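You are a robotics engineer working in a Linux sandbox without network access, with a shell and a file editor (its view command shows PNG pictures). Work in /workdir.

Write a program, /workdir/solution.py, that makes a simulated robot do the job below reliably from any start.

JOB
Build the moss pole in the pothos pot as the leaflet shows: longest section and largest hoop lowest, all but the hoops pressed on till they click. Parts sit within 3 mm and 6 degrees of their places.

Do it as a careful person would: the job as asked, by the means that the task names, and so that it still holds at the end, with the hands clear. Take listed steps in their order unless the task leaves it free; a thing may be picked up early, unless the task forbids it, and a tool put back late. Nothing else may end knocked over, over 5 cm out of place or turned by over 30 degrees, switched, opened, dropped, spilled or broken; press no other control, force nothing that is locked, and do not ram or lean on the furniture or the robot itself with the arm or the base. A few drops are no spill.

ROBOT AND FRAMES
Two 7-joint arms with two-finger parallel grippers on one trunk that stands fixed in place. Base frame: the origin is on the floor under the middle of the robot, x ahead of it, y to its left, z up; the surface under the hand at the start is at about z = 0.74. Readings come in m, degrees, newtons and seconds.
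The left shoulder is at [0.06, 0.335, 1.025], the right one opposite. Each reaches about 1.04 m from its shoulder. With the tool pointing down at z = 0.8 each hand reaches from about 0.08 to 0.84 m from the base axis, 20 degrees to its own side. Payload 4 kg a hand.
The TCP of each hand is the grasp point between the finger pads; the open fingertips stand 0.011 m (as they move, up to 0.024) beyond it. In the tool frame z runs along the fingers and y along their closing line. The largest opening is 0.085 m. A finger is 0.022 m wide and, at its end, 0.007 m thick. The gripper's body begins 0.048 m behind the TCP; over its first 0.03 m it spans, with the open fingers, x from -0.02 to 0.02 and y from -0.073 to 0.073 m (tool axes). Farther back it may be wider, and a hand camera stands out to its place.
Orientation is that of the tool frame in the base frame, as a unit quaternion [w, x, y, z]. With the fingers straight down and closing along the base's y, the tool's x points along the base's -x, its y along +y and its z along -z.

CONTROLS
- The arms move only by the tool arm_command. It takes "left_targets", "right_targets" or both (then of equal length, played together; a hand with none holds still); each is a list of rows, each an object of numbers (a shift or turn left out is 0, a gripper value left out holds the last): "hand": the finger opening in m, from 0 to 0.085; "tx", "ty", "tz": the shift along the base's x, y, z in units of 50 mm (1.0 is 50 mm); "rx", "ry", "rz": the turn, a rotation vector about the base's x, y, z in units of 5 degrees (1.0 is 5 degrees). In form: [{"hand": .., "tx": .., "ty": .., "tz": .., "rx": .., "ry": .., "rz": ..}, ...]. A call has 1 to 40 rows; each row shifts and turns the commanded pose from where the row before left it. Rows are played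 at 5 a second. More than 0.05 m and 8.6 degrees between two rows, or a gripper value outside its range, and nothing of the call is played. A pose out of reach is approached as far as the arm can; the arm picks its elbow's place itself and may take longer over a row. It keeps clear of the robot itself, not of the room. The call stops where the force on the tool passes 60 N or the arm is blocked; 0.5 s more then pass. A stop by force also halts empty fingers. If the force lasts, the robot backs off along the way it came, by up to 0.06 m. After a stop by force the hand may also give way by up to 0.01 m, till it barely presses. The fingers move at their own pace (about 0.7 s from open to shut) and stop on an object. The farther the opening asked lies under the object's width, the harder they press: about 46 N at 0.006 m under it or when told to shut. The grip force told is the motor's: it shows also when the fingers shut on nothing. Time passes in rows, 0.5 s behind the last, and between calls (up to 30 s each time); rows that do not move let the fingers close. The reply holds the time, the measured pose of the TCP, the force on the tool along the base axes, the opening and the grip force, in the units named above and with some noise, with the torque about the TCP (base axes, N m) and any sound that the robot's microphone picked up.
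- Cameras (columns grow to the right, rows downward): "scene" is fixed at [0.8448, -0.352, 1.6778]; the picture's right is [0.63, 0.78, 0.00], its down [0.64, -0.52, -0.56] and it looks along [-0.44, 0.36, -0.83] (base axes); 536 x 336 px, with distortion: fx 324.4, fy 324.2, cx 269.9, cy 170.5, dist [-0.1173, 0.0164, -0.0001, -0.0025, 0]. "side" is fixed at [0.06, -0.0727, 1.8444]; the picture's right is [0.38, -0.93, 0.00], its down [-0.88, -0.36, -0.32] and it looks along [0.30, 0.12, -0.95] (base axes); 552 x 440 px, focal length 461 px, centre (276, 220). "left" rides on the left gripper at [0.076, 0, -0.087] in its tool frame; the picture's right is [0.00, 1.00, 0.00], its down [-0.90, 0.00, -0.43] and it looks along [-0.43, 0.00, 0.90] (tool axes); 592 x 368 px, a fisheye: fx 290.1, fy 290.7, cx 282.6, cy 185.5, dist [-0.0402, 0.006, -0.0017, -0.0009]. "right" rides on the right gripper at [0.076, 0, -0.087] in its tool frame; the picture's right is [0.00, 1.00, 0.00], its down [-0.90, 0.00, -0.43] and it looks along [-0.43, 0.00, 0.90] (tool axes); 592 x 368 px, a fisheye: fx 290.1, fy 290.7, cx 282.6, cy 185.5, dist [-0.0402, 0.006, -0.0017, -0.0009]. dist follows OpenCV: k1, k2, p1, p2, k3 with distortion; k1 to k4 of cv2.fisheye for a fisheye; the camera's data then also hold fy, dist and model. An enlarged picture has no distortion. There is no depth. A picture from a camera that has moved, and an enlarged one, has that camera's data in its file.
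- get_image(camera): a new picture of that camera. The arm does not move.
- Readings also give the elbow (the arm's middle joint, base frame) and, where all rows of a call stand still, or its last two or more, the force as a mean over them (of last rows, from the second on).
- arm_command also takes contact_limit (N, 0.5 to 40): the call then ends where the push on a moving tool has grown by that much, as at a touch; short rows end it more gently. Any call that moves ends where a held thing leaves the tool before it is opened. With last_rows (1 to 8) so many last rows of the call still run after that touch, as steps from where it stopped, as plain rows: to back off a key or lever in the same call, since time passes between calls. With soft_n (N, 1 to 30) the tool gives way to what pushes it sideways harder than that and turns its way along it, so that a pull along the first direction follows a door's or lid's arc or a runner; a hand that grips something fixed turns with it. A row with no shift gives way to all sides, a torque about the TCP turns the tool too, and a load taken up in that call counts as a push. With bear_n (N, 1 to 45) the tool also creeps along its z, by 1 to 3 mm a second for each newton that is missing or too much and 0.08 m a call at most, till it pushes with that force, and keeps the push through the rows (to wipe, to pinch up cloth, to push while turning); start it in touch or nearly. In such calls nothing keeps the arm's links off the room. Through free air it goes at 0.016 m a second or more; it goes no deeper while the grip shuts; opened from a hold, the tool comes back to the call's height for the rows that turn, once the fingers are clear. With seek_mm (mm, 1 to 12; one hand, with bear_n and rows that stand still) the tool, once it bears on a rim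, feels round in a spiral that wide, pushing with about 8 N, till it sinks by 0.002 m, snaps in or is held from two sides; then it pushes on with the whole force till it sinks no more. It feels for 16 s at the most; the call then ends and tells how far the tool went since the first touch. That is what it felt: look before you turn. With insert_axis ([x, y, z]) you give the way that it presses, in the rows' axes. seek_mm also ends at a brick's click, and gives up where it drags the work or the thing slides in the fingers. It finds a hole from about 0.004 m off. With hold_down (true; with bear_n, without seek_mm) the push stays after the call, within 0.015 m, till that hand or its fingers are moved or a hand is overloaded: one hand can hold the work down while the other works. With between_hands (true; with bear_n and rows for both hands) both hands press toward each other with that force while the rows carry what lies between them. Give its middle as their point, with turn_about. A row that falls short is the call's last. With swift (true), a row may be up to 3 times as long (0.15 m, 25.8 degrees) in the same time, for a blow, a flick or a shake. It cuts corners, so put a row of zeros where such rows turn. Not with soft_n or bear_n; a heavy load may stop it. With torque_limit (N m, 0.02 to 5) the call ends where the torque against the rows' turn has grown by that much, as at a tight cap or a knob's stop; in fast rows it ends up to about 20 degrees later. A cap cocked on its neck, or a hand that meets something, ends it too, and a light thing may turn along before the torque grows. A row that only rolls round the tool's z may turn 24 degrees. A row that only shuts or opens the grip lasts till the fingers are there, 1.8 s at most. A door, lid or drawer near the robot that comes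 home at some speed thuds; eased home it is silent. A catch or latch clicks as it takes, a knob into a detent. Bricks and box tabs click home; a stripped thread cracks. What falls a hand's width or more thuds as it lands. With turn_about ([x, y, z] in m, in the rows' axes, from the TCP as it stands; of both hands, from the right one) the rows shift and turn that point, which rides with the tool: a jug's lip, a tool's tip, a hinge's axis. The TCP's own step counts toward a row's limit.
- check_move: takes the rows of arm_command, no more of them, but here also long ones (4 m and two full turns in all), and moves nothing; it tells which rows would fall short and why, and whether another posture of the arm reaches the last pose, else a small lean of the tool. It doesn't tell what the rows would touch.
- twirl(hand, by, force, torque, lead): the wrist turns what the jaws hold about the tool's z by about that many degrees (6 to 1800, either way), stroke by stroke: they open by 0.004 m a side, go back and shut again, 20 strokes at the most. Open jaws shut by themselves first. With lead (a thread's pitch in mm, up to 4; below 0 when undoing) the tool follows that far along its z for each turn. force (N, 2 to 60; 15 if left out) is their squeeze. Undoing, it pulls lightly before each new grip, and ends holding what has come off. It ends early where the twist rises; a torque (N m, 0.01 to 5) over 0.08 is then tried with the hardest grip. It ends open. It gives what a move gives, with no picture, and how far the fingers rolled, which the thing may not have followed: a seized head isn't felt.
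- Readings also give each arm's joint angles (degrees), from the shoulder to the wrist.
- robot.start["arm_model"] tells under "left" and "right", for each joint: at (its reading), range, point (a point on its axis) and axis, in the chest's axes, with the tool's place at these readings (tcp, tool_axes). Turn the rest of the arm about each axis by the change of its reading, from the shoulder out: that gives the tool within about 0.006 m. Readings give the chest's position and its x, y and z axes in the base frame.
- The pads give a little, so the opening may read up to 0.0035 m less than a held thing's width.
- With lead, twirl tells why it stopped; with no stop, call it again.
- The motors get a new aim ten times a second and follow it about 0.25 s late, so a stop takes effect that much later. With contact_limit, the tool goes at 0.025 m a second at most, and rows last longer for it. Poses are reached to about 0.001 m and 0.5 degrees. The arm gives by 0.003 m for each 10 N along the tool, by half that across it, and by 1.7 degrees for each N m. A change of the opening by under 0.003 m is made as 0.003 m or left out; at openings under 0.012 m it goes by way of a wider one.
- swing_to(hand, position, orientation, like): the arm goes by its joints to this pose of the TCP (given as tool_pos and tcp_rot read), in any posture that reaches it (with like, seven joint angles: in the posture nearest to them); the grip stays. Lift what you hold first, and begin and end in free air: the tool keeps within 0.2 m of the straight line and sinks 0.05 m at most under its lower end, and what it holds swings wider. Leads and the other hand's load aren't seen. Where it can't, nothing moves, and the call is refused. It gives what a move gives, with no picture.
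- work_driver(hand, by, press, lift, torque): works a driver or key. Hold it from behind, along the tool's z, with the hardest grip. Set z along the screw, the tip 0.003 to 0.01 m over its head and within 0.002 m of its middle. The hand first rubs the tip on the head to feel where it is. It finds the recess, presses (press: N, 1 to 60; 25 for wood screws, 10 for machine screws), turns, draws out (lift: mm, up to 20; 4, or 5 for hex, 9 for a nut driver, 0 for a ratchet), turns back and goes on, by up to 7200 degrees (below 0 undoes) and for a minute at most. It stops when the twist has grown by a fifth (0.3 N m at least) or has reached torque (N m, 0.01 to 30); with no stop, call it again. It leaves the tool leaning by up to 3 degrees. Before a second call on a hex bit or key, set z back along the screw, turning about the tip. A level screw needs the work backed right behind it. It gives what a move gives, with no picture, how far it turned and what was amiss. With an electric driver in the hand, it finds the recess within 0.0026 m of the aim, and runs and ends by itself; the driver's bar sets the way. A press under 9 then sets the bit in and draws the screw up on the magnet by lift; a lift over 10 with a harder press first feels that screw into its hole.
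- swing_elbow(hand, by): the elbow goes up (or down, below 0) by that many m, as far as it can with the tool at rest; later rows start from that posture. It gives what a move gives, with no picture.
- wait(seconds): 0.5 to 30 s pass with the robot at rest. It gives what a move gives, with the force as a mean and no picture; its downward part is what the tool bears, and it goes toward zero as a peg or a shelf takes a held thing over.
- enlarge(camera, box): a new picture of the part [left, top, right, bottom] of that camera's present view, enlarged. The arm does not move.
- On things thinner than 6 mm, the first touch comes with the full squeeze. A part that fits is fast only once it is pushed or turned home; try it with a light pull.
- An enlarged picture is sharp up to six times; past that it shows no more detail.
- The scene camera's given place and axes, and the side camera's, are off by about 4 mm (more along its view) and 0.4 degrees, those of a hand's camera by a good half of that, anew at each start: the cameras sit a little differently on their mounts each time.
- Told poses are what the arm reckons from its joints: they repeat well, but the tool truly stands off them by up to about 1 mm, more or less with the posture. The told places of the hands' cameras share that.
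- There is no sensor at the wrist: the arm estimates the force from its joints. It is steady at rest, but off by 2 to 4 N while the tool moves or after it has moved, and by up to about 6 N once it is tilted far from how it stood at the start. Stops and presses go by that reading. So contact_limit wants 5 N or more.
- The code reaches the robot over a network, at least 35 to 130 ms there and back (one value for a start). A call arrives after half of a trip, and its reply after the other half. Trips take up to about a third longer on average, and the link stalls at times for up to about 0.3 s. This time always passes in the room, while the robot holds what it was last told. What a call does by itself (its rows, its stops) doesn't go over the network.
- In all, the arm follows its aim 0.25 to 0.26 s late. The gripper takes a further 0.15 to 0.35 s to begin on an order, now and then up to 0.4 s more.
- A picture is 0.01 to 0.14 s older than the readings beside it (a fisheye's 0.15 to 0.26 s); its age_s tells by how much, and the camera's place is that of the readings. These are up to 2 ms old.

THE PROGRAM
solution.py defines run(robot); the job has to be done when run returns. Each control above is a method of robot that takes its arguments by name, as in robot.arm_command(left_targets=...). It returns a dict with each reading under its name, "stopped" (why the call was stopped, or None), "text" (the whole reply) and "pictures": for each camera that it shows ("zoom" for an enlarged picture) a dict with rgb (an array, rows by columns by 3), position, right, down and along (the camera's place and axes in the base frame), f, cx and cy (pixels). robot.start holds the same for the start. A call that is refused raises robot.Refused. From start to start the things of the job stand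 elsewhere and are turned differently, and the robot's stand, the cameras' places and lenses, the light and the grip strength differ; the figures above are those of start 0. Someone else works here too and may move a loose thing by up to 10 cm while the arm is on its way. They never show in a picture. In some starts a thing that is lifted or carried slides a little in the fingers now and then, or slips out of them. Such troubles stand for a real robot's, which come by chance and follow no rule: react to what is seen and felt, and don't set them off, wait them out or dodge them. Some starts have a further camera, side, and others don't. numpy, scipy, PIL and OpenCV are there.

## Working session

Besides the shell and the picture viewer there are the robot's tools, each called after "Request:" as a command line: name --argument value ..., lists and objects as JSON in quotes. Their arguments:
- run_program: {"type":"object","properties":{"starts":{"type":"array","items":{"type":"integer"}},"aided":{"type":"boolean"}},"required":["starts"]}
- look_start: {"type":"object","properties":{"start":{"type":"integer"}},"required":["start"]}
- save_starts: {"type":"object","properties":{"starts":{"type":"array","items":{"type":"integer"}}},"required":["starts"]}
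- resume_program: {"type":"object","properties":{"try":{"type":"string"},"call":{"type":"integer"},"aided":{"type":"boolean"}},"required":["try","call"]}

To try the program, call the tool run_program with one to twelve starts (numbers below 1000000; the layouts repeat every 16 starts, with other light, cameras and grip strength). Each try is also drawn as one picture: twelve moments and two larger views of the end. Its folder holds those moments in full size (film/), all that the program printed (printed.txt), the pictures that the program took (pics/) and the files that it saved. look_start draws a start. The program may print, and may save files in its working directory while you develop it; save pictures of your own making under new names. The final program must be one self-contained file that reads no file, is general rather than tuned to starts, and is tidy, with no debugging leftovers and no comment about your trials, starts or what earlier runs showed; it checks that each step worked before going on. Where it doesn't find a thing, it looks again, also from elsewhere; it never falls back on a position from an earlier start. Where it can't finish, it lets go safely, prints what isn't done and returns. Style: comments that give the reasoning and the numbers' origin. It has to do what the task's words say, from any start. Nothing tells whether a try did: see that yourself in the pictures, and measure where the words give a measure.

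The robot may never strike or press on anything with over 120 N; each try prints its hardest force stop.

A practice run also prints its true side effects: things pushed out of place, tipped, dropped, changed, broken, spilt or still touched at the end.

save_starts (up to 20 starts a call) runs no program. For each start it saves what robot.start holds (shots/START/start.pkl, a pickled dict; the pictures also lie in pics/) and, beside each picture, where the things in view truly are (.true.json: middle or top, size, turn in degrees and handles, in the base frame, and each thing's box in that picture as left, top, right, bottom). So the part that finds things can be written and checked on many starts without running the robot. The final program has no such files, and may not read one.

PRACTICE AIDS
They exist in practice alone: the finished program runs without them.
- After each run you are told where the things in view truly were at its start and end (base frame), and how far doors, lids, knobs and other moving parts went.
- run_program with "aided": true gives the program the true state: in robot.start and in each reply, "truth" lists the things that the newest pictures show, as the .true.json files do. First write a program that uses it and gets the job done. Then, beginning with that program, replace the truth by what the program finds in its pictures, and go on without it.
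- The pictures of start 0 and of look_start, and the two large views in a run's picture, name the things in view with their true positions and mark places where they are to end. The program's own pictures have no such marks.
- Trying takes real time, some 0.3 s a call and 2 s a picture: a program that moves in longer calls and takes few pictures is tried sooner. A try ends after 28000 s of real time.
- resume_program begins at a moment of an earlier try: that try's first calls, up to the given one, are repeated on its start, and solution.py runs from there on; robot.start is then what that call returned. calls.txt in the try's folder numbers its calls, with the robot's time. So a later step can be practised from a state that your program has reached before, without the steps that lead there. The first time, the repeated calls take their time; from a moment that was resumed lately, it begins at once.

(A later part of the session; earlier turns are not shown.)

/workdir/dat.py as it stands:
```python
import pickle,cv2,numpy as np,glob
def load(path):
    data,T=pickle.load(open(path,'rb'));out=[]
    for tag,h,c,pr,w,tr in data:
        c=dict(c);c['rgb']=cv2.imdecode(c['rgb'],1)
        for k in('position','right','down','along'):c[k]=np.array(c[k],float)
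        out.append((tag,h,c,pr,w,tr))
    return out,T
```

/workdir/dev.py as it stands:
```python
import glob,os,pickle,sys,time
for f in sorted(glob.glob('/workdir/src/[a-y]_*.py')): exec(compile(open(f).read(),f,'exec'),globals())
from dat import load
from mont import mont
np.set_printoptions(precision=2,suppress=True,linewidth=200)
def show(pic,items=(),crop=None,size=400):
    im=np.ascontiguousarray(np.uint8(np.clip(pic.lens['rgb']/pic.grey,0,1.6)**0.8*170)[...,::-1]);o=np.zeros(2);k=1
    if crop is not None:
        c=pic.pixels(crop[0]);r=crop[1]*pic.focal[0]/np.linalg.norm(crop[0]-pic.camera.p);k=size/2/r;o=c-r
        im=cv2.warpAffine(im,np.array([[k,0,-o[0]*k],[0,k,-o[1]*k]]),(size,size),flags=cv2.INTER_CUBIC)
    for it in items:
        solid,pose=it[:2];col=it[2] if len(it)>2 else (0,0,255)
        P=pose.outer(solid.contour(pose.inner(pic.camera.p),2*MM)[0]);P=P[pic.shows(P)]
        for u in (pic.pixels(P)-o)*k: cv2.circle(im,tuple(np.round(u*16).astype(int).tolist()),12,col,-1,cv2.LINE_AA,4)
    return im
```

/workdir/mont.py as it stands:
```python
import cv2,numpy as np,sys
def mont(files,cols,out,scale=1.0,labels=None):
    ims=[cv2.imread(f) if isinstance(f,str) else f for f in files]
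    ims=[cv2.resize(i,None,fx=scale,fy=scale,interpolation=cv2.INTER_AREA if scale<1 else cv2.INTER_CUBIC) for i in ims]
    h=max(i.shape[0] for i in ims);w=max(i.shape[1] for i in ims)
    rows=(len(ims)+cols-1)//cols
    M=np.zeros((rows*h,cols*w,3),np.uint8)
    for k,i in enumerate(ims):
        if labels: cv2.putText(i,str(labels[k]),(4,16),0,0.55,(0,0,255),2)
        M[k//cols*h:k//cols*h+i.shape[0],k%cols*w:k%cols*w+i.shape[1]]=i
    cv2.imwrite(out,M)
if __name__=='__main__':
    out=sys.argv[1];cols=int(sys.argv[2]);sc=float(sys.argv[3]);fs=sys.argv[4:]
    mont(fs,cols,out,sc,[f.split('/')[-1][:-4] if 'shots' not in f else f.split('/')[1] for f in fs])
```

```bash
cd /workdir; cat src/j_job.py
```

```text
# ---------------------------------------------------------------- the job

# The survey: camera rows (x, lean of the view outwards) and each hand's columns (y). Every
# place on the table then shows in about six views from 0.46 m.
ROWS = ((0.38, -15), (0.47, -12), (0.56, -3), (0.65, 8))
COLUMNS = {"right": (-0.33, -0.17, -0.01), "left": (0.14, 0.32, 0.5)}
FULL_PRESS = 52.0    # N; push fits take up to 45 N, and moves stop by themselves at 60 N
ATTEMPTS = 12        # for each part


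class Job:
    def __init__(self, robot):
        self.room = Room()
        self.hands = Hands(robot, self.room)
        self.built = [POTHOS]
        self.surveys = 0
        self.in_doubt = True       # whether the room has to be surveyed anew
        self.holding = None        # (hand, grip) while a part is in the fingers
        self.tries_left = 0        # at setting the part on with the present hold
        self.clicks_before = 0     # the count before the part at hand came onto the pole
        self.setbacks = 0          # with the part at hand

    # ---- looking

    def pose_of(self, part):
        return self.room.things[part.name][1]

    def seat(self):
        """Where the next part belongs."""
        return Pose(self.pose_of(self.built[-1]).along(self.built[-1].seat), np.eye(3))

    def planner(self, part):
        top = self.built[-1]
        return Planner(self.hands, part, self.seat(), self.pose_of(top).p[2] + top.fitted.height,
                       0.05 + 0.2 * self.setbacks)

    def sweep(self, hand, height):
        """The hand's pictures of its half of the table. Each survey looks from other places."""
        hands, views, pad_views = self.hands, [], []
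        shift = np.array([0.025, 0.04, 0]) * (0, 1, -1)[self.surveys % 3]
        points = self.room.points(cell=8 * MM)
        hands.rest(other_hand(hand))
        for row, (x, lean) in enumerate(ROWS):
            for y in COLUMNS[hand][::(-1) ** row]:
                tool = tool_for_camera(shift + [x, y, height], -leaning(-lean, 0), EX)
                if hands.ease(hand, [tool], points, hands.opening(hand), hands.load[hand]) <= 0:
                    continue
                hands.travel(hand, tool)
                views.append(hands.photo(hand))
                if self.room.ground is None and row == 2:    # here the pads show against the table
                    pad_views.append(hands.photo(hand, tool.outer(OpenPads.contour(CAMERA_AT, 0)[0])))
        if pad_views:
            hands.calibrate(hand, views, pad_views)
        return [hands.develop(hand, view.lens, view) for view in views]

    def survey(self, part):
        """Find the pot, the loose parts and all that is in the way."""
        room, height = self.room, 1.2
        if room.ground is not None:    # the fingertips hang 0.125 m under the camera
            height = max(height, self.pose_of(self.built[-1]).p[2] + 0.23)
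        views = {hand: self.sweep(hand, height) for hand in COLUMNS}
        self.surveys += 1
        plans = {hand: [Plan(view) for view in views[hand]] for hand in HANDS}
        ground = Ground(plans["left"] + plans["right"])
        loose = [p for p in PARTS if p not in self.built and not (self.holding and p is part)]
        found = spot_all(ground, views["left"] + views["right"], [POTHOS] + loose, room.things)
        things = {p.name: (p.solid, found[p.name].pose) for p in loose if p.name in found}
        known = {built.name: room.things[built.name] for built in self.built if room.things}
        if not known and POTHOS.name not in found:
            raise Setback("the pot is not to be seen")
        # Where the pot still stands as it did, the close looks at the pole are the better ones.
        if POTHOS.name in found and not (known and np.linalg.norm(
                (found[POTHOS.name].pose.p - self.pose_of(POTHOS).p)[:2]) < 8 * MM):
            foot = np.r_[found[POTHOS.name].pose.p[:2], TABLE_Z]
            for built in self.built:
                known[built.name] = (built.fitted, Pose(foot, np.eye(3)))
                foot = foot + UP * built.seat
        things.update(known)
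        room.things, room.ground, room.wall = things, ground, ground.wall
        room.clutter = clutter_points(plans, ground, things)
        room.surveyed = max(0.92, *(np.hypot(*pose.p[:2]) + 0.1 for _, pose in things.values()))
        if not self.holding and part.name not in things:    # then it may be on the pole
            things[part.name] = (part.fitted, self.seat())
        self.in_doubt = False

    def lost(self, what):
        self.in_doubt = True
        return Setback(what)

    def measure(self, part, solid, hand, turns, nearest):
        """Set a thing's pose in the room right. The tool is turned in the first of the given
        ways that shows it well; if it is not found, in the next best as well."""
        hands, pose, options, pictures = self.hands, self.pose_of(part), [], []
        for rank, R in enumerate(turns):
            shown, tools = hands.vantages(hand, R, part.name, solid, pose, nearest)
            options.append((shown * 0.97 ** rank, tools))
            if shown > 0.65:
                break
        for _, tools in sorted(options, key=lambda option: -option[0])[:2]:
            for tool in tools:
                hands.travel(hand, tool)
                pictures.append(hands.photo(hand, solid.span(pose)))
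            found = find(solid, pose, pictures, part.support, upright=part in self.built)
            if found is not None:
                if solid.ring is not None:
                    found = along_spokes(solid, found, pictures)
                self.room.things[part.name] = (solid, found)
                return
        raise self.lost("the %s is not where it should be" % part.name)

    def inspect(self, part):
        """Measure a thing from close above, with the hand on its side."""
        hands, (solid, pose) = self.hands, self.room.things[part.name]
        hand = "left" if pose.p[1] > 0 else "right"
        hands.rest(other_hand(hand))
        away = np.degrees(np.arctan2(*(pose.p - hands.arms[hand].shoulder)[1::-1]))
        turns = [tool_for_camera(pose.p, -leaning(lean, away), heading(away + yaw)).R
                 for lean in (0, 20, -20, -45) for yaw in (0, 50, -50, 90, -90, 180)]
        self.measure(part, solid, hand, turns, 0.21)

    def look_at_pole(self, hand, R, part):
        """Measure a part on the pole with the tool's axes at R, or else nodded about the
        closing line: the camera's error along that line then stays the same."""
        nods = (0, 20, -20, 40, -40, 60, -60, 80, -80)
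        self.measure(part, part.fitted, hand, [R @ turn(EY, by) for by in nods], 0.15)

    def check_hold(self, part):
        """Measure how the part sits in the fingers. Returns how far its foot has shifted."""
        hands, (hand, grip), solid = self.hands, self.holding, part.solid
        before, tool, usual = hands.load[hand][1], hands.tool(hand), 0.8 * part.support
        now = find(solid, before, [hands.photo(hand, solid.span(tool @ before)).in_hand()], usual)
        if now is None and hands.opening(hand) > 6 * MM:    # it may have swivelled between the pads
            pads = Pose(UP * (tip_reach(grip.width) - PAD_OVER), np.eye(3))
            guesses = [Pose(pads.p, turn(EY, by)) @ pads.inverse() @ before for by in range(-90, 91, 15)]
            view = hands.photo(hand, np.concatenate([solid.span(tool @ g) for g in guesses])).in_hand()
            best = max((fit(solid, g, [view], 0.012) for g in guesses), key=lambda result: result.support)
            now = find(solid, best.pose, [view], usual)
        if now is None:
            raise Setback("the %s does not show in the fingers" % part.name)
        hands.load[hand] = (solid, now)
        return np.linalg.norm(now.p - before.p)

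    # ---- taking and putting down

    def choose_pick(self, part, pose):
        """A grasp, and whether it is to set the part on. Where none serves well for that, the
        part is first laid down elsewhere.

        The survey makes things up to 10 mm too fat. Where they seem to shut the part in,
        the nearest of their points are left out, and the hand feels its way there.
        """
        room = self.room
        footprint = cKDTree(pose.outer(part.solid.skin)[:, :2])
        for doubt in (0, 0.012, 0.02, 0.03):
            room.clutter = room.clutter[(footprint.query(room.clutter[:, :2])[0] >= doubt)
                                        | (room.clutter[:, 2] > 0.81)]
            planner = self.planner(part)
            direct, any_grasp = planner.pick(pose), planner.pick(pose, onto_pole=False)
            if direct and (any_grasp is None or direct.merit > any_grasp.merit - 1.5):
                return direct, True
            if any_grasp:
                return any_grasp, False
        raise self.lost("no room to grasp the %s" % part.name)

    def take(self, part):
        hands, pose = self.hands, self.pose_of(part)
        (_, hand, grip, hold, way_out), direct = self.choose_pick(part, pose)
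        hands.rest(other_hand(hand))
        hands.set_opening(hand, grip.width + grip.slack)
        tool = pose @ hold
        hands.travel(hand, tool.shifted(-tool.z * APPROACH))
        # A last look, since the part may have been moved meanwhile.
        result = fit(part.solid, pose, [hands.photo(hand, part.solid.span(pose))], 5 * MM, MM, 1.5)
        if result.support < 0.45 * part.support:
            raise self.lost("the %s is no longer where it was" % part.name)
        pose, tool = result.pose, result.pose @ hold
        hands.settle(hand, tool.shifted(-tool.z * 0.035))
        blocked = hands.glide(hand, tool, 5 * MM, contact_limit=TOUCH + 2)
        if not blocked or np.linalg.norm(hands.tool(hand).p - tool.p) < 3 * MM:
            hands.set_opening(hand, 0.0)
        if abs(hands.opening(hand) - grip.width) > 4 * MM:
            hands.set_opening(hand, grip.width + grip.slack)
            hands.glide(hand, tool.shifted(-tool.z * APPROACH))
            raise self.lost("the fingers did not get round the %s" % part.name)
        self.holding, self.tries_left = (hand, grip), 3 if direct else 0
        hands.load[hand] = (part.solid, hands.tool(hand).inverse() @ pose)
        del self.room.things[part.name]
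        if hands.glide(hand, hands.tool(hand).shifted(way_out * (APPROACH + 0.02)), 0.01):
            raise Setback("lifting the %s was stopped" % part.name)

    def let_go(self, part, way_out):
        hands, (hand, grip) = self.hands, self.holding
        self.room.things[part.name] = (part.solid, hands.tool(hand) @ hands.load[hand][1])
        hands.set_opening(hand, min(hands.opening(hand) + grip.slack, FULL_OPENING))
        self.holding = hands.load[hand] = None
        hands.glide(hand, hands.tool(hand).shifted(way_out * APPROACH), 0.012)

    def aim(self, hand, tool, target):
        """The tool pose, turned least from the given one, that brings the load to a target."""
        load = self.hands.load[hand][1]
        R = turn_onto(tool.R @ load.z, target.z) @ tool.R
        return Pose(target.p - R @ load.p, R)

    def lay_down(self, part):
        hands, (hand, grip) = self.hands, self.holding
        load = hands.load[hand][1]
        tool = self.planner(part).parking(hand, grip, load.inverse())
        if tool is None:
            raise self.lost("no free place for the %s" % part.name)
        hands.travel(hand, tool.shifted(UP * APPROACH))
        hands.glide(hand, tool.shifted(-UP * 4 * MM), 3 * MM, contact_limit=TOUCH - 2)
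        self.let_go(part, -tool.z)

    # ---- building

    def measure_seat(self, hand, R):
        """The next part's seat, as the hand that carries it sees the pole's top."""
        top = self.built[-1]
        before = self.pose_of(top)
        self.look_at_pole(hand, R, top)
        moved = self.pose_of(top).p - before.p
        for built in self.built[:-1]:
            self.room.things[built.name] = (built.fitted, self.pose_of(built).shifted(moved))
        if np.linalg.norm(moved) > 0.012:    # then its leaves are elsewhere too
            raise self.lost("the pot has been moved")
        return self.seat()

    def lower(self, part, hand, seated):
        """Lower the tool towards its pose at the seat. True if the part has slipped on."""
        hands = self.hands

        def is_on():    # on a rim the part stops 7 mm or more above where it should
            return hands.tool(hand).p[2] - seated.p[2] < part.short + 4.5 * MM

        self.clicks_before = hands.clicks
        hands.glide(hand, seated.shifted(UP * (part.short - MM)), 2.5 * MM, contact_limit=TOUCH)
        if not is_on():
            hands.call("arm_command", **{hand + "_targets": [{"tz": 0.0}] * 2},
                       bear_n=TOUCH, seek_mm=6, insert_axis=[0, 0, -1])
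        return is_on() or self.clicked()

    def set_on(self, part):
        """Lower the held part onto the pole and let go. False if it cannot be, held so."""
        hands, (hand, grip) = self.hands, self.holding
        planner = self.planner(part)
        self.check_hold(part)
        ease, tool = planner.setting(hand, grip, hands.load[hand][1].inverse())
        if ease < 0.12:
            return False
        seat = self.measure_seat(hand, tool.R)
        hands.travel(hand, self.aim(hand, tool, seat).shifted(UP * planner.rise))
        brink = planner.rise - HOVER + 6 * MM    # the foot is then 6 mm above the pole's top
        self.check_hold(part)
        for _ in range(3):    # till it has stopped sliding in the fingers
            seated = self.aim(hand, tool, seat)
            if planner.ease_on_pole(hand, grip, seated) <= 0:
                raise Setback("the %s has slid too far in the fingers" % part.name)
            hands.settle(hand, seated.shifted(UP * brink))
            if self.check_hold(part) < 0.7 * MM:
                break
        seated = self.aim(hand, tool, seat)
        hands.settle(hand, seated.shifted(UP * brink))
        if not self.lower(part, hand, seated):
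            hands.glide(hand, hands.tool(hand).shifted(UP * HOVER), 0.01)
            raise Setback("the %s caught on the pole's top" % part.name)
        self.let_go(part, UP)
        self.room.things[part.name] = (part.fitted, seat)
        self.look_at_pole(hand, seated.R, part)
        return True

    def sits_on_pole(self, part):
        """Whether the part has been seen upright on the pole, near enough to be pressed home.
        Beside its spigot or socket it would be 17 mm or more off the axis."""
        pose = self.pose_of(part)
        off = pose.p - self.seat().p
        return (np.hypot(*off[:2]) < 8 * MM and angle(pose.z, UP) < 6
                and -6 * MM < off[2] < part.short + 6 * MM)

    def clicked(self):
        return self.hands.clicks > self.clicks_before

    def press(self, part):
        """Press with the fingertips, harder by steps, till the part clicks."""
        hands = self.hands
        choice = self.planner(part).pressing(self.pose_of(part))
        if choice is None:
            raise self.lost("no hand gets at the %s's top" % part.name)
        hand, tool = choice
        hands.rest(other_hand(hand))
        hands.set_opening(hand, part.press)
        hands.travel(hand, tool.shifted(UP * 0.05))
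        hands.settle(hand, tool.shifted(UP * 8 * MM))
        unloaded = hands.force(hand)[2]
        hands.glide(hand, tool.shifted(-UP * (part.short + 6 * MM)), 3 * MM, contact_limit=TOUCH - 2)
        for _ in range(24):    # arm and pole give about 1 mm for 2 N
            if self.clicked() or abs(hands.force(hand)[2] - unloaded) > FULL_PRESS:
                break
            if hands.glide(hand, hands.tool(hand).shifted(-UP * 2 * MM)):
                break
        hands.glide(hand, hands.tool(hand).shifted(UP * 0.04), 0.012)
        hands.glide(hand, tool.shifted(UP * 0.05))
        if not self.clicked():
            raise Setback("the %s did not click" % part.name)

    def step(self, part):
        """Do what the part needs next. True once it is home: a hoop when it is seen on the
        pole, any other part when it has clicked."""
        if self.in_doubt or not (self.holding or part.name in self.room.things):
            self.survey(part)
            if len(self.built) == 1 and not self.holding:
                self.inspect(POTHOS)
        if not self.holding:
            self.inspect(part)
            if not self.sits_on_pole(part):
                self.take(part)
        if self.holding:
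            self.tries_left -= 1
            if self.tries_left < 0 or not self.set_on(part):
                self.lay_down(part)
                return False
        if part.press is None:
            return self.sits_on_pole(part)
        if self.sits_on_pole(part) and not self.clicked():
            self.press(part)
        return self.clicked()

    def note_a_drop(self):
        if self.holding:
            hand = self.holding[0]
            self.hands.call("wait", seconds=1.0)
            if self.hands.opening(hand) < 6 * MM:
                self.holding = self.hands.load[hand] = None
                self.in_doubt = True

    def add(self, part):
        self.setbacks, self.clicks_before = 0, self.hands.clicks
        for _ in range(ATTEMPTS):
            try:
                home = self.step(part)
            except Setback as setback:
                print("%s: %s" % (part.name, setback))
                self.setbacks += 1
                self.note_a_drop()
                # What has clicked is fast: to take it up again would lift the pot.
                home = self.clicked() and not self.holding
            if home:
                self.room.things[part.name] = (part.fitted, self.seat())
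                self.built.append(part)
                return True
        return False

    def withdraw(self, part):
        """Put down what is still held, and take both hands away."""
        moves = [lambda: self.lay_down(part)] if self.holding else []
        for move in moves + [lambda hand=hand: self.hands.rest(hand) for hand in HANDS]:
            try:
                move()
            except Setback as setback:
                print("while withdrawing: %s" % setback)


def run(robot):
    job = Job(robot)
    for index, part in enumerate(PARTS):
        if not job.add(part):
            print("Not done: " + ", ".join(left.name for left in PARTS[index:]))
            break
    else:
        print("The moss pole is built.")
    job.withdraw(part)
```

```bash
cd /workdir; cat mk.sh dbg.py sv.py fv.py ed.py t7.py; ls runs | tail -12; ls runs/023_start17 runs/023_start17/film
```

```text
cd /workdir; if [ "$1" = final ]; then cat src/[a-z]_*.py > solution.py; else cat src/[a-z]_*.py dbg.py > solution.py; fi; python3 -m pyflakes solution.py 2>/dev/null; python3 -c "import ast;ast.parse(open('solution.py').read())"


# ---- development wrapper (not part of the final program)
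import pickle as _pk, traceback as _tb, time as _tm
_LOG=[];_FITS=[];_S={}
def _log(*a):
    _LOG.append('%6.1f #%d '%(_S['h'].state['t'],_S['n'])+' '.join(str(x) for x in a))
def _v(x): return np.round(np.asarray(x)*1e3,1).tolist()
def _pp(p): return 'None' if p is None else '%s tilt %.1f'%(_v(p.p),angle(p.z,UP))
def _wrap(cls,name,fmt=None,before=None):
    f=getattr(cls,name)
    def g(self,*a,**k):
        if before:_log('>',name,before(self,*a,**k))
        r=f(self,*a,**k)
        if fmt:_log('<',name,fmt(self,r,*a,**k))
        return r
    setattr(cls,name,g)
_init=Hands.__init__
def _i(self,*a):
    _init(self,*a);_S['h']=self;_S['n']=0
Hands.__init__=_i
_call=Hands.call
def _c(self,control,**k):
    _S['n']+=1
    try:r=_call(self,control,**k)
    except Setback as e:
        _S['n']-=0;_log('  !REFUSED',control,str(e)[:80],k.get('like') and np.round(k['like']).tolist(),k.get('position') and _v(k['position']));raise
    if r.get('stopped') or r.get('heard'):_log('  !',control,(r.get('stopped') or '').split('; the comm')[0][11:100].replace('the force on the tool changed by as much as was asked','TOUCH'),r.get('heard'),[(h,r.get(h+'_force'),r.get(h+'_width')) for h in HANDS if h+'_targets' in k or k.get('hand')==h])
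    if 'reach' in r['text'] or 'short' in r['text']:_log('  !text',[l for l in r['text'].split('\n') if 'reach' in l or 'short' in l][:2])
    return r
Hands.call=_c
_find=find
def _keep(tag,solid,guess,pose,pictures):
    sid=[(p.name,w) for p in [POTHOS]+PARTS for w in('solid','fitted') if getattr(p,w) is solid][0];P=[]
    for p in pictures:
        c=dict(p.lens);c['rgb']=cv2.imencode('.jpg',c['rgb'],[1,95])[1]
        P.append((c,(p.camera.p,p.camera.R),(p.tool.p,p.tool.R),p.opening,None if p.load is None else([q.name for q in PARTS if q.solid is p.load[0]][0],p.load[1].p,p.load[1].R),p.grey))
    _FITS.append((tag,sid,(guess.p,guess.R),None if pose is None else(pose.p,pose.R),P));return len(_FITS)-1
def find(solid,guess,pictures,usual,upright=False):
    _S['in']=1;p=_find(solid,guess,pictures,usual,upright);f=_fit(solid,p or guess,pictures,3*MM,tilt=0.5 if upright else 30);_S['in']=0
    _log('  find F%d'%_keep('find',solid,guess,p,pictures),'n',len(pictures),'sup %.2f/%.2f'%(f.support,usual),'d',None if p is None else(_v(p.p-guess.p),float(round(angle(p.z,guess.z),1))),' '.join(_S.pop('v',[])));return p
_fit=fit
def fit(solid,guess,pictures,search,*a,**k):
    f=_fit(solid,guess,pictures,search,*a,**k)
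    if search==5*MM and not _S.get('in'):_log('  last F%d'%_keep('last',solid,guess,f.pose,pictures),'sup %.2f'%f.support,_v(f.pose.p-guess.p))
    return f
_wrap(Job,'survey',lambda s,r,p:({n:_v(x[1].p) for n,x in s.room.things.items()},{h:_v(e) for h,e in s.hands.mount_error.items()}),lambda s,p:'')
_wrap(Job,'inspect',lambda s,r,p:_pp(s.pose_of(p)),lambda s,p:p.name)
_wrap(Job,'choose_pick',lambda s,r,p,pose:(lambda k:('' if r[1] else 'STAGE ')+"%s m%.1f w%.0f slack%.0f th%.0f%s tilt%.0f exit%.0f"%(k.hand,k.merit,k.grip.width*1e3,k.grip.slack*1e3,angle(-k.hold.z,UP),'^' if k.hold.R[2,0]>0 else 'v',angle(-(pose@k.hold).z,UP),angle(k.way_out,UP)))(r[0]))
_wrap(Job,'take',lambda s,r,p:s.hands.opening(s.holding[0]))
for _n in('set_on','press','lay_down'):_wrap(Job,_n,lambda s,r,p:(r,_pp(s.pose_of(p)) if p.name in s.room.things else None),lambda s,p:p.name)
_wrap(Job,'measure_seat',lambda s,r,h,R:_pp(r))
_wrap(Job,'let_go',None,lambda s,p,w:(_pp(s.hands.tool(s.holding[0])@s.hands.load[s.holding[0]][1]),s.hands.force(s.holding[0]).tolist()))
_van=Hands.vantages
def _vv(self,*a):
    r=_van(self,*a);_S.setdefault('v',[]).append('%.2f'%r[0]);return r
Hands.vantages=_vv
_wrap(Job,'lower',lambda s,r,p,h,t:(r,_v(s.hands.tool(h).p-t.p)))
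_si=Setback.__init__
def _s(self,m):
    _si(self,m)
    if 'refused' not in m:_log('SETBACK',m)
Setback.__init__=_s
_run=run
def run(robot):
    try:_run(robot)
    except Exception:
        print(_tb.format_exc()[-900:])
    finally:
        open('log.txt','w').write('\n'.join(_LOG)+'\n');_pk.dump(_FITS,open('fits.pkl','wb'))
# rebuild the first survey of a run from its saved pictures
from fv import *
import json
def survey_pics(run,first=0,last=91):
    out={'left':[],'right':[]}
    for f in sorted(glob.glob(f'runs/{run}/pics/*.json'),key=lambda f:int(os.path.basename(f).split('_')[0])):
        n,h=os.path.basename(f)[:-5].split('_')[:2]
        if h not in HANDS or int(n)==0 or int(n)>112 or len(out[h])>=12 or 'true' in f:continue
        c=json.load(open(f));c={k:np.array(v) if isinstance(v,list) else v for k,v in c.items()};c['rgb']=cv2.imread(f[:-4]+'png')[...,::-1].copy()
        cam=Pose(c['position'],np.column_stack([c['right'],c['down'],c['along']]));out[h].append((c,cam))
    L=open(f'runs/{run}/log.txt').read().split('\n')[1];things,off=eval(L[L.index('('):])
    V={}
    for h in HANDS:
        g=table_grey([c['rgb'] for c,_ in out[h]]);V[h]=[]
        for c,cam in out[h]:
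            tool=cam@Pose(CAMERA_AT,CAMERA_AXES).inverse()
            V[h].append(Picture(c,cam.shifted(tool.R@np.array(off[h])*MM),tool,0.085,None,g))
    return V,things
if __name__=='__main__':
    V,T=survey_pics(sys.argv[1]);print({h:len(v) for h,v in V.items()},T['pot'])
from dev import *
BY={p.name:p for p in [POTHOS]+PARTS}
def fits(run):
    out=[]
    for tag,sid,g,r,P in pickle.load(open(glob.glob(f'runs/{run}/fits.pkl')[0],'rb')):
        out.append((tag,sid,Pose(*g),r and Pose(*r),P))
    return out
def pix(P):
    V=[]
    for c,cam,tool,op,ld,grey in P:
        c=dict(c);c['rgb']=cv2.imdecode(c['rgb'],1)
        V.append(Picture(c,Pose(*cam),Pose(*tool),op,ld and(BY[ld[0]].solid,Pose(*ld[1:])),grey))
    return V
if __name__=='__main__':
    ims=[]
    for a in sys.argv[1:]:
        run,ids=a.split(':');F=fits(run)
        for i in map(int,ids.split(',')):
            tag,sid,g,r,P=F[i];so=getattr(BY[sid[0]],sid[1]);p=r or g
            for v in pix(P):ims.append(show(v,[(so,p,(0,0,255) if r else(255,0,0))],(p.along(so.height/2),max(so.radius,so.height/2)*1.35),400))
    mont(ims,min(4,len(ims)),'v/a.png')
def sub(f,a,b,n=1):
    f=f if '.' in f else __import__('glob').glob('/workdir/src/%s_*.py'%f)[0]
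    s=open(f).read();assert s.count(a)>=1,(f,a);assert n!=1 or s.count(a)==1,(f,a,s.count(a));open(f,'w').write(s.replace(a,b))
def between(f,a,b,new):
    f=f if '.' in f else __import__('glob').glob('/workdir/src/%s_*.py'%f)[0]
    s=open(f).read();i=s.index(a);j=s.index(b,i) if b else len(s);open(f,'w').write(s[:i]+new+s[j:])
# offline: survey -> room -> plans for every part
from t2 import *
import functools
TN={'pot':'potted pothos','stake':'black stake','long section':'long coir section','medium section':'medium coir section','short section':'short coir section','cup':'white drip cup','lid':'yellow lid'}
def room_for(s):
    f=f'v/room{s}.pkl'
    if os.path.exists(f): return pickle.load(open(f,'rb'))
    P,T,F=pics(s,want=lambda t:t=='survey')
    PL={h:[Plan(p) for t,hh,p in P if hh==h] for h in HANDS};G=Ground(PL['left']+PL['right'])
    found=spot_all(G,[p for t,h,p in P],[POTHOS]+PARTS,{});G.colours=None
    P2=pics(s,want=lambda t:t!='survey')[0];poses={}
    for part in [POTHOS]+PARTS:
        V=[p for t,h,p in P2 if t==TN.get(part.name,part.name)];pose=found[part.name].pose
        if V:
            q=find(part.solid,pose,V,part.support,part is POTHOS)
            if q is None: print('lost',part.name)
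            else: pose=q
            if part.solid.ring is not None: pose=along_spokes(part.solid,pose,V)
        e=np.linalg.norm(pose.along(part.solid.height/2)-T[TN.get(part.name,part.name)]['centre'])
        if e>0.003 and part is not POTHOS:print(s,part.name,'off',e)
        poses[part.name]=(pose.p,pose.R)
    things={p.name:(p.solid,found[p.name].pose) for p in [POTHOS]+PARTS}
    r=(G.__dict__,poses,clutter_points(PL,G,things));pickle.dump(r,open(f,'wb'));return r
class Rb: pass
def setup(s):
    g,poses,cl=room_for(s);room=Room();room.ground=Ground.__new__(Ground);room.ground.__dict__=g;room.wall=room.ground.wall;room.clutter=cl
    room.things={p.name:(p.solid,Pose(*poses[p.name])) for p in [POTHOS]+PARTS}
    room.surveyed=max(0.92,*(np.hypot(*p.p[:2])+0.1 for _,p in room.things.values()))
    rb=Rb();rb.start=pickle.load(open(f'shots/{s}/start.pkl','rb'));return room,Hands(rb,room)
def desc(k,pose):
    if not k:return None
    t=pose@k.hold
    return f"{k.hand[0]} m{k.merit:.1f} w{k.grip.width*1e3:.0f}{'n'*(k.grip.slack<0.01)} th{angle(-k.hold.z,UP):.0f}{'^' if k.hold.R[2,0]>0 else 'v'} tilt{angle(-t.z,UP):.0f}"+('' if k.way_out[2]>0.999 else ' slant')
if __name__=='__main__':
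  for s in map(int,sys.argv[1:]):
    room,H=setup(s);below=POTHOS;o=[];t0=time.time()
    for part in PARTS:
        sol,bp=room.things[below.name];seat=Pose(bp.along(below.seat),np.eye(3));pose=room.things[part.name][1]
        pl=Planner(H,part,seat,bp.p[2]+sol.height,0.05);k=pl.pick(pose);d=desc(k,pose)
        if not k:
            k=pl.pick(pose,False);d='STAGE '+str(desc(k,pose))
            if k:
                t=pl.parking(k.hand,k.grip,k.hold)
                if t is None:d+=' NOPARK'
                else:q=t@k.hold.inverse();d+=' -> '+str(desc(pl.pick(q),q))
        room.things[part.name]=(part.fitted,seat);below=part
        pr=part.press is None or pl.pressing(seat)
        if not pr:d+=' NOPRESS'
        o.append(part.name[:3]+' '+d)
    print(s,'%.0fs'%(time.time()-t0),' | '.join(o),flush=True)
019_start9
020_start1
021_start1
022_start1
023_start13
023_start14
023_start15
023_start16
023_start17
023_start18
023_start20
023_start23
runs/023_start17:
calls.txt
film
film.png
fits.pkl
log.txt
pics
printed.txt
solution.py

runs/023_start17/film:
00_0s.png
01_51s.png
02_100s.png
03_172s.png
04_291s.png
05_472s.png
06_763s.png
07_957s.png
08_1188s.png
09_1462s.png
10_1818s.png
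11_2160s.png
```

```bash
cd /workdir; python3 fv.py 023_start17:1,4; cat runs/023_start13/log.txt | head -30 | cut -c1-260
```

```text
   0.0 #0 > survey 
 112.1 #90 < survey ({'stake': [301.6, 301.9, 753.2], 'long section': [522.6, 455.0, 773.0], 'large hoop': [487.8, -140.8, 747.9], 'medium section': [454.9, 452.4, 771.4], 'medium hoop': [527.5, -304.1, 748.4], 'short section': [569.8, 405.2, 771.4], 'small ho
 112.1 #90 > inspect pot
 155.0 #105   find F0 n 3 sup 0.07/0.30 d None 0.53 0.53 0.51 0.55 0.54 0.00 0.54 0.56 0.55 0.51 0.58 0.00 0.00 0.41 0.44 0.51 0.53 0.41 0.00 0.00 0.17 0.32 0.48 0.47
 178.2 #118   find F1 n 6 sup 0.06/0.30 d None 
 178.2 #118 SETBACK the pot is not where it should be
 178.2 #118 > survey 
 287.1 #196 < survey ({'stake': [301.0, 302.2, 752.8], 'long section': [522.0, 454.7, 771.9], 'large hoop': [487.4, -141.0, 747.8], 'medium section': [454.9, 452.7, 772.1], 'medium hoop': [527.5, -304.1, 748.2], 'short section': [569.8, 405.4, 771.5], 'small h
 287.1 #196 > inspect pot
 326.5 #206   find F2 n 3 sup 0.40/0.30 d ([-2.0, 1.9, 0.4], 0.1) 0.48 0.52 0.56 0.51 0.54 0.00 0.53 0.55 0.52 0.55 0.59 0.00 0.00 0.26 0.45 0.50 0.51 0.46 0.00 0.00 0.25 0.16 0.50 0.47
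 326.5 #206 < inspect [364.2, 63.0, 740.4] tilt 0.1
 326.5 #206 > inspect stake
 354.4 #220   find F3 n 3 sup 0.58/0.60 d ([1.5, -1.9, 1.6], 0.3) 0.00 0.84
 354.4 #220 < inspect [302.5, 300.3, 754.4] tilt 79.5
 354.4 #220 < choose_pick right m-1.7 w18 slack6 th70v tilt12 exit0
 379.4 #228   last F4 sup 0.71 [-1.1, -0.7, 0.5]
 389.3 #235 < take 0.018
 389.3 #235 > set_on stake
 390.4 #237   find F5 n 1 sup 0.74/0.48 d ([0.1, -0.1, -0.4], 0.7) 
 411.2 #253   find F6 n 3 sup 0.30/0.30 d ([1.4, -1.9, 0.3], 0.1) 0.00 0.44 0.00 0.63 0.00 0.51 0.00 0.46 0.00
 411.2 #253 < measure_seat [365.5, 61.2, 782.8] tilt 0.0
 417.8 #258   find F7 n 1 sup 0.64/0.48 d ([-0.6, -0.7, -0.1], 0.1) 
 423.5 #264   find F8 n 1 sup 0.71/0.48 d ([0.3, -0.1, -0.1], 0.1) 
 428.8 #267 < lower (np.True_, [0.1, -0.2, 15.6])
 428.8 #267 > let_go ('[365.9, 61.1, 798.4] tilt 0.2', [1.6, -1.0, 5.4])
 443.0 #280   find F9 n 3 sup 0.55/0.60 d ([-0.3, 0.1, 1.3], 0.3) 0.33 1.00
 443.0 #280 < set_on (True, '[365.2, 61.3, 784.1] tilt 0.3')
 443.0 #280 > press stake
 460.3 #290   ! arm_command row 5 (right hand): TOUCH None [('right', [-0.7, -1.2, 0.8], 0.0)]
 464.4 #295   ! arm_command  snap [('right', [-4.1, -4.5, 16.7], 0.0)]
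```

View /workdir/v/a.png

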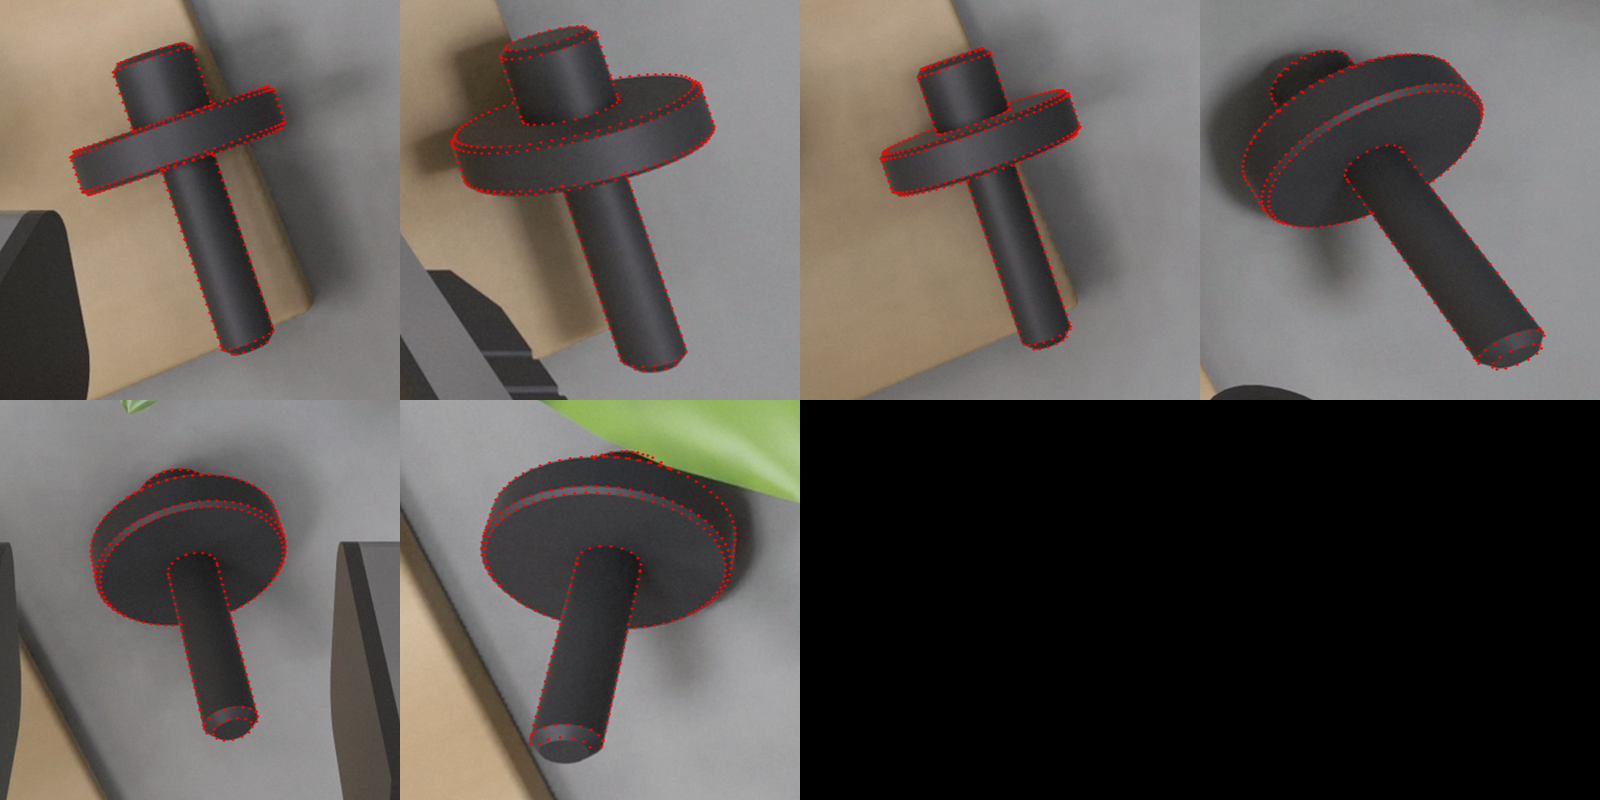

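View /workdir/runs/023_start13/film.png

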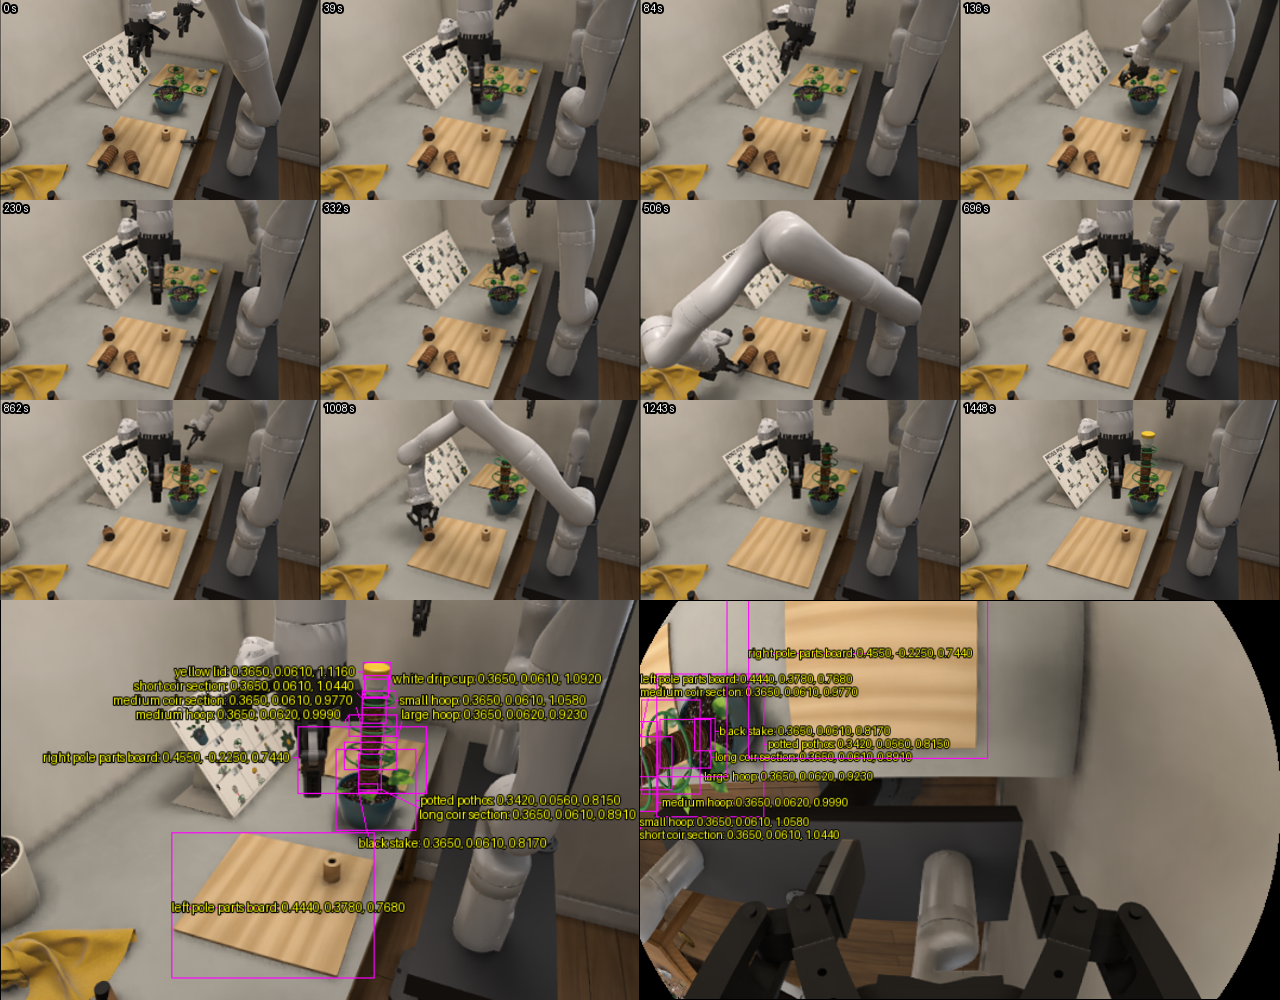

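```bash
cd /workdir; ls runs/023_start17/pics | grep json | sed -n 25,75p | tr '\n' ' '; grep -n "survey" runs/023_start17/log.txt | head -4 | cut -c1-60; cat dev.py | head -40; cat runs/023_start13/calls.txt | sed -n 88,108p | cut -c1-150
```

```text
079_left.json 083_left.json 085_zoom.json 089_left.json 091_zoom.json 095_left.json 097_zoom.json 1002_left.json 1005_left.json 1008_left.json 100_left.json 1011_left.json 1014_left.json 1019_zoom.json 1024_zoom.json 1030_zoom.json 1037_zoom.json 1040_zoom.json 1045_zoom.json 104_left.json 1052_right.json 1055_right.json 1058_right.json 1061_right.json 1064_right.json 1068_right.json 1071_right.json 1074_right.json 1077_right.json 1080_right.json 1083_right.json 1086_right.json 108_left.json 1092_left.json 1095_left.json 1098_left.json 1101_left.json 1104_left.json 1107_left.json 1110_left.json 1113_left.json 1116_left.json 1119_left.json 1122_left.json 1125_left.json 1129_zoom.json 1134_zoom.json 1139_zoom.json 1145_zoom.json 1148_zoom.json 114_zoom.json 1:   0.0 #0 > survey 
2: 112.8 #90 < survey ({'stake': [337.9, 238.5, 770.3], 'lon
12: 175.5 #116 > survey 
13: 264.6 #193 < survey ({'stake': [380.2, 191.7, 789.9], 'l
import glob,os,pickle,sys,time
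for f in sorted(glob.glob('/workdir/src/[a-y]_*.py')): exec(compile(open(f).read(),f,'exec'),globals())
from dat import load
from mont import mont
np.set_printoptions(precision=2,suppress=True,linewidth=200)
def show(pic,items=(),crop=None,size=400):
    im=np.ascontiguousarray(np.uint8(np.clip(pic.lens['rgb']/pic.grey,0,1.6)**0.8*170)[...,::-1]);o=np.zeros(2);k=1
    if crop is not None:
        c=pic.pixels(crop[0]);r=crop[1]*pic.focal[0]/np.linalg.norm(crop[0]-pic.camera.p);k=size/2/r;o=c-r
        im=cv2.warpAffine(im,np.array([[k,0,-o[0]*k],[0,k,-o[1]*k]]),(size,size),flags=cv2.INTER_CUBIC)
    for it in items:
        solid,pose=it[:2];col=it[2] if len(it)>2 else (0,0,255)
        P=pose.outer(solid.contour(pose.inner(pic.camera.p),2*MM)[0]);P=P[pic.shows(P)]
        for u in (pic.pixels(P)-o)*k: cv2.circle(im,tuple(np.round(u*16).astype(int).tolist()),12,col,-1,cv2.LINE_AA,4)
    return im
88 111.0 s swing_to
89 112.1 s wait
90 112.2 s get_image
91 128.9 s swing_to
92 136.2 s swing_to
93 137.3 s wait
94 137.4 s enlarge
95 138.8 s swing_to
96 141.9 s swing_to
97 143.4 s swing_to
98 144.6 s wait
99 144.7 s enlarge
100 146.2 s swing_to
101 149.3 s swing_to
102 152.4 s swing_to
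103 153.9 s swing_to
104 155.0 s wait
105 155.1 s enlarge
106 163.6 s swing_to
107 166.7 s swing_to
108 167.9 s swing_to
```

```bash
cd /workdir; python3 fv.py 023_start13:0
```

```text
(no output)
```

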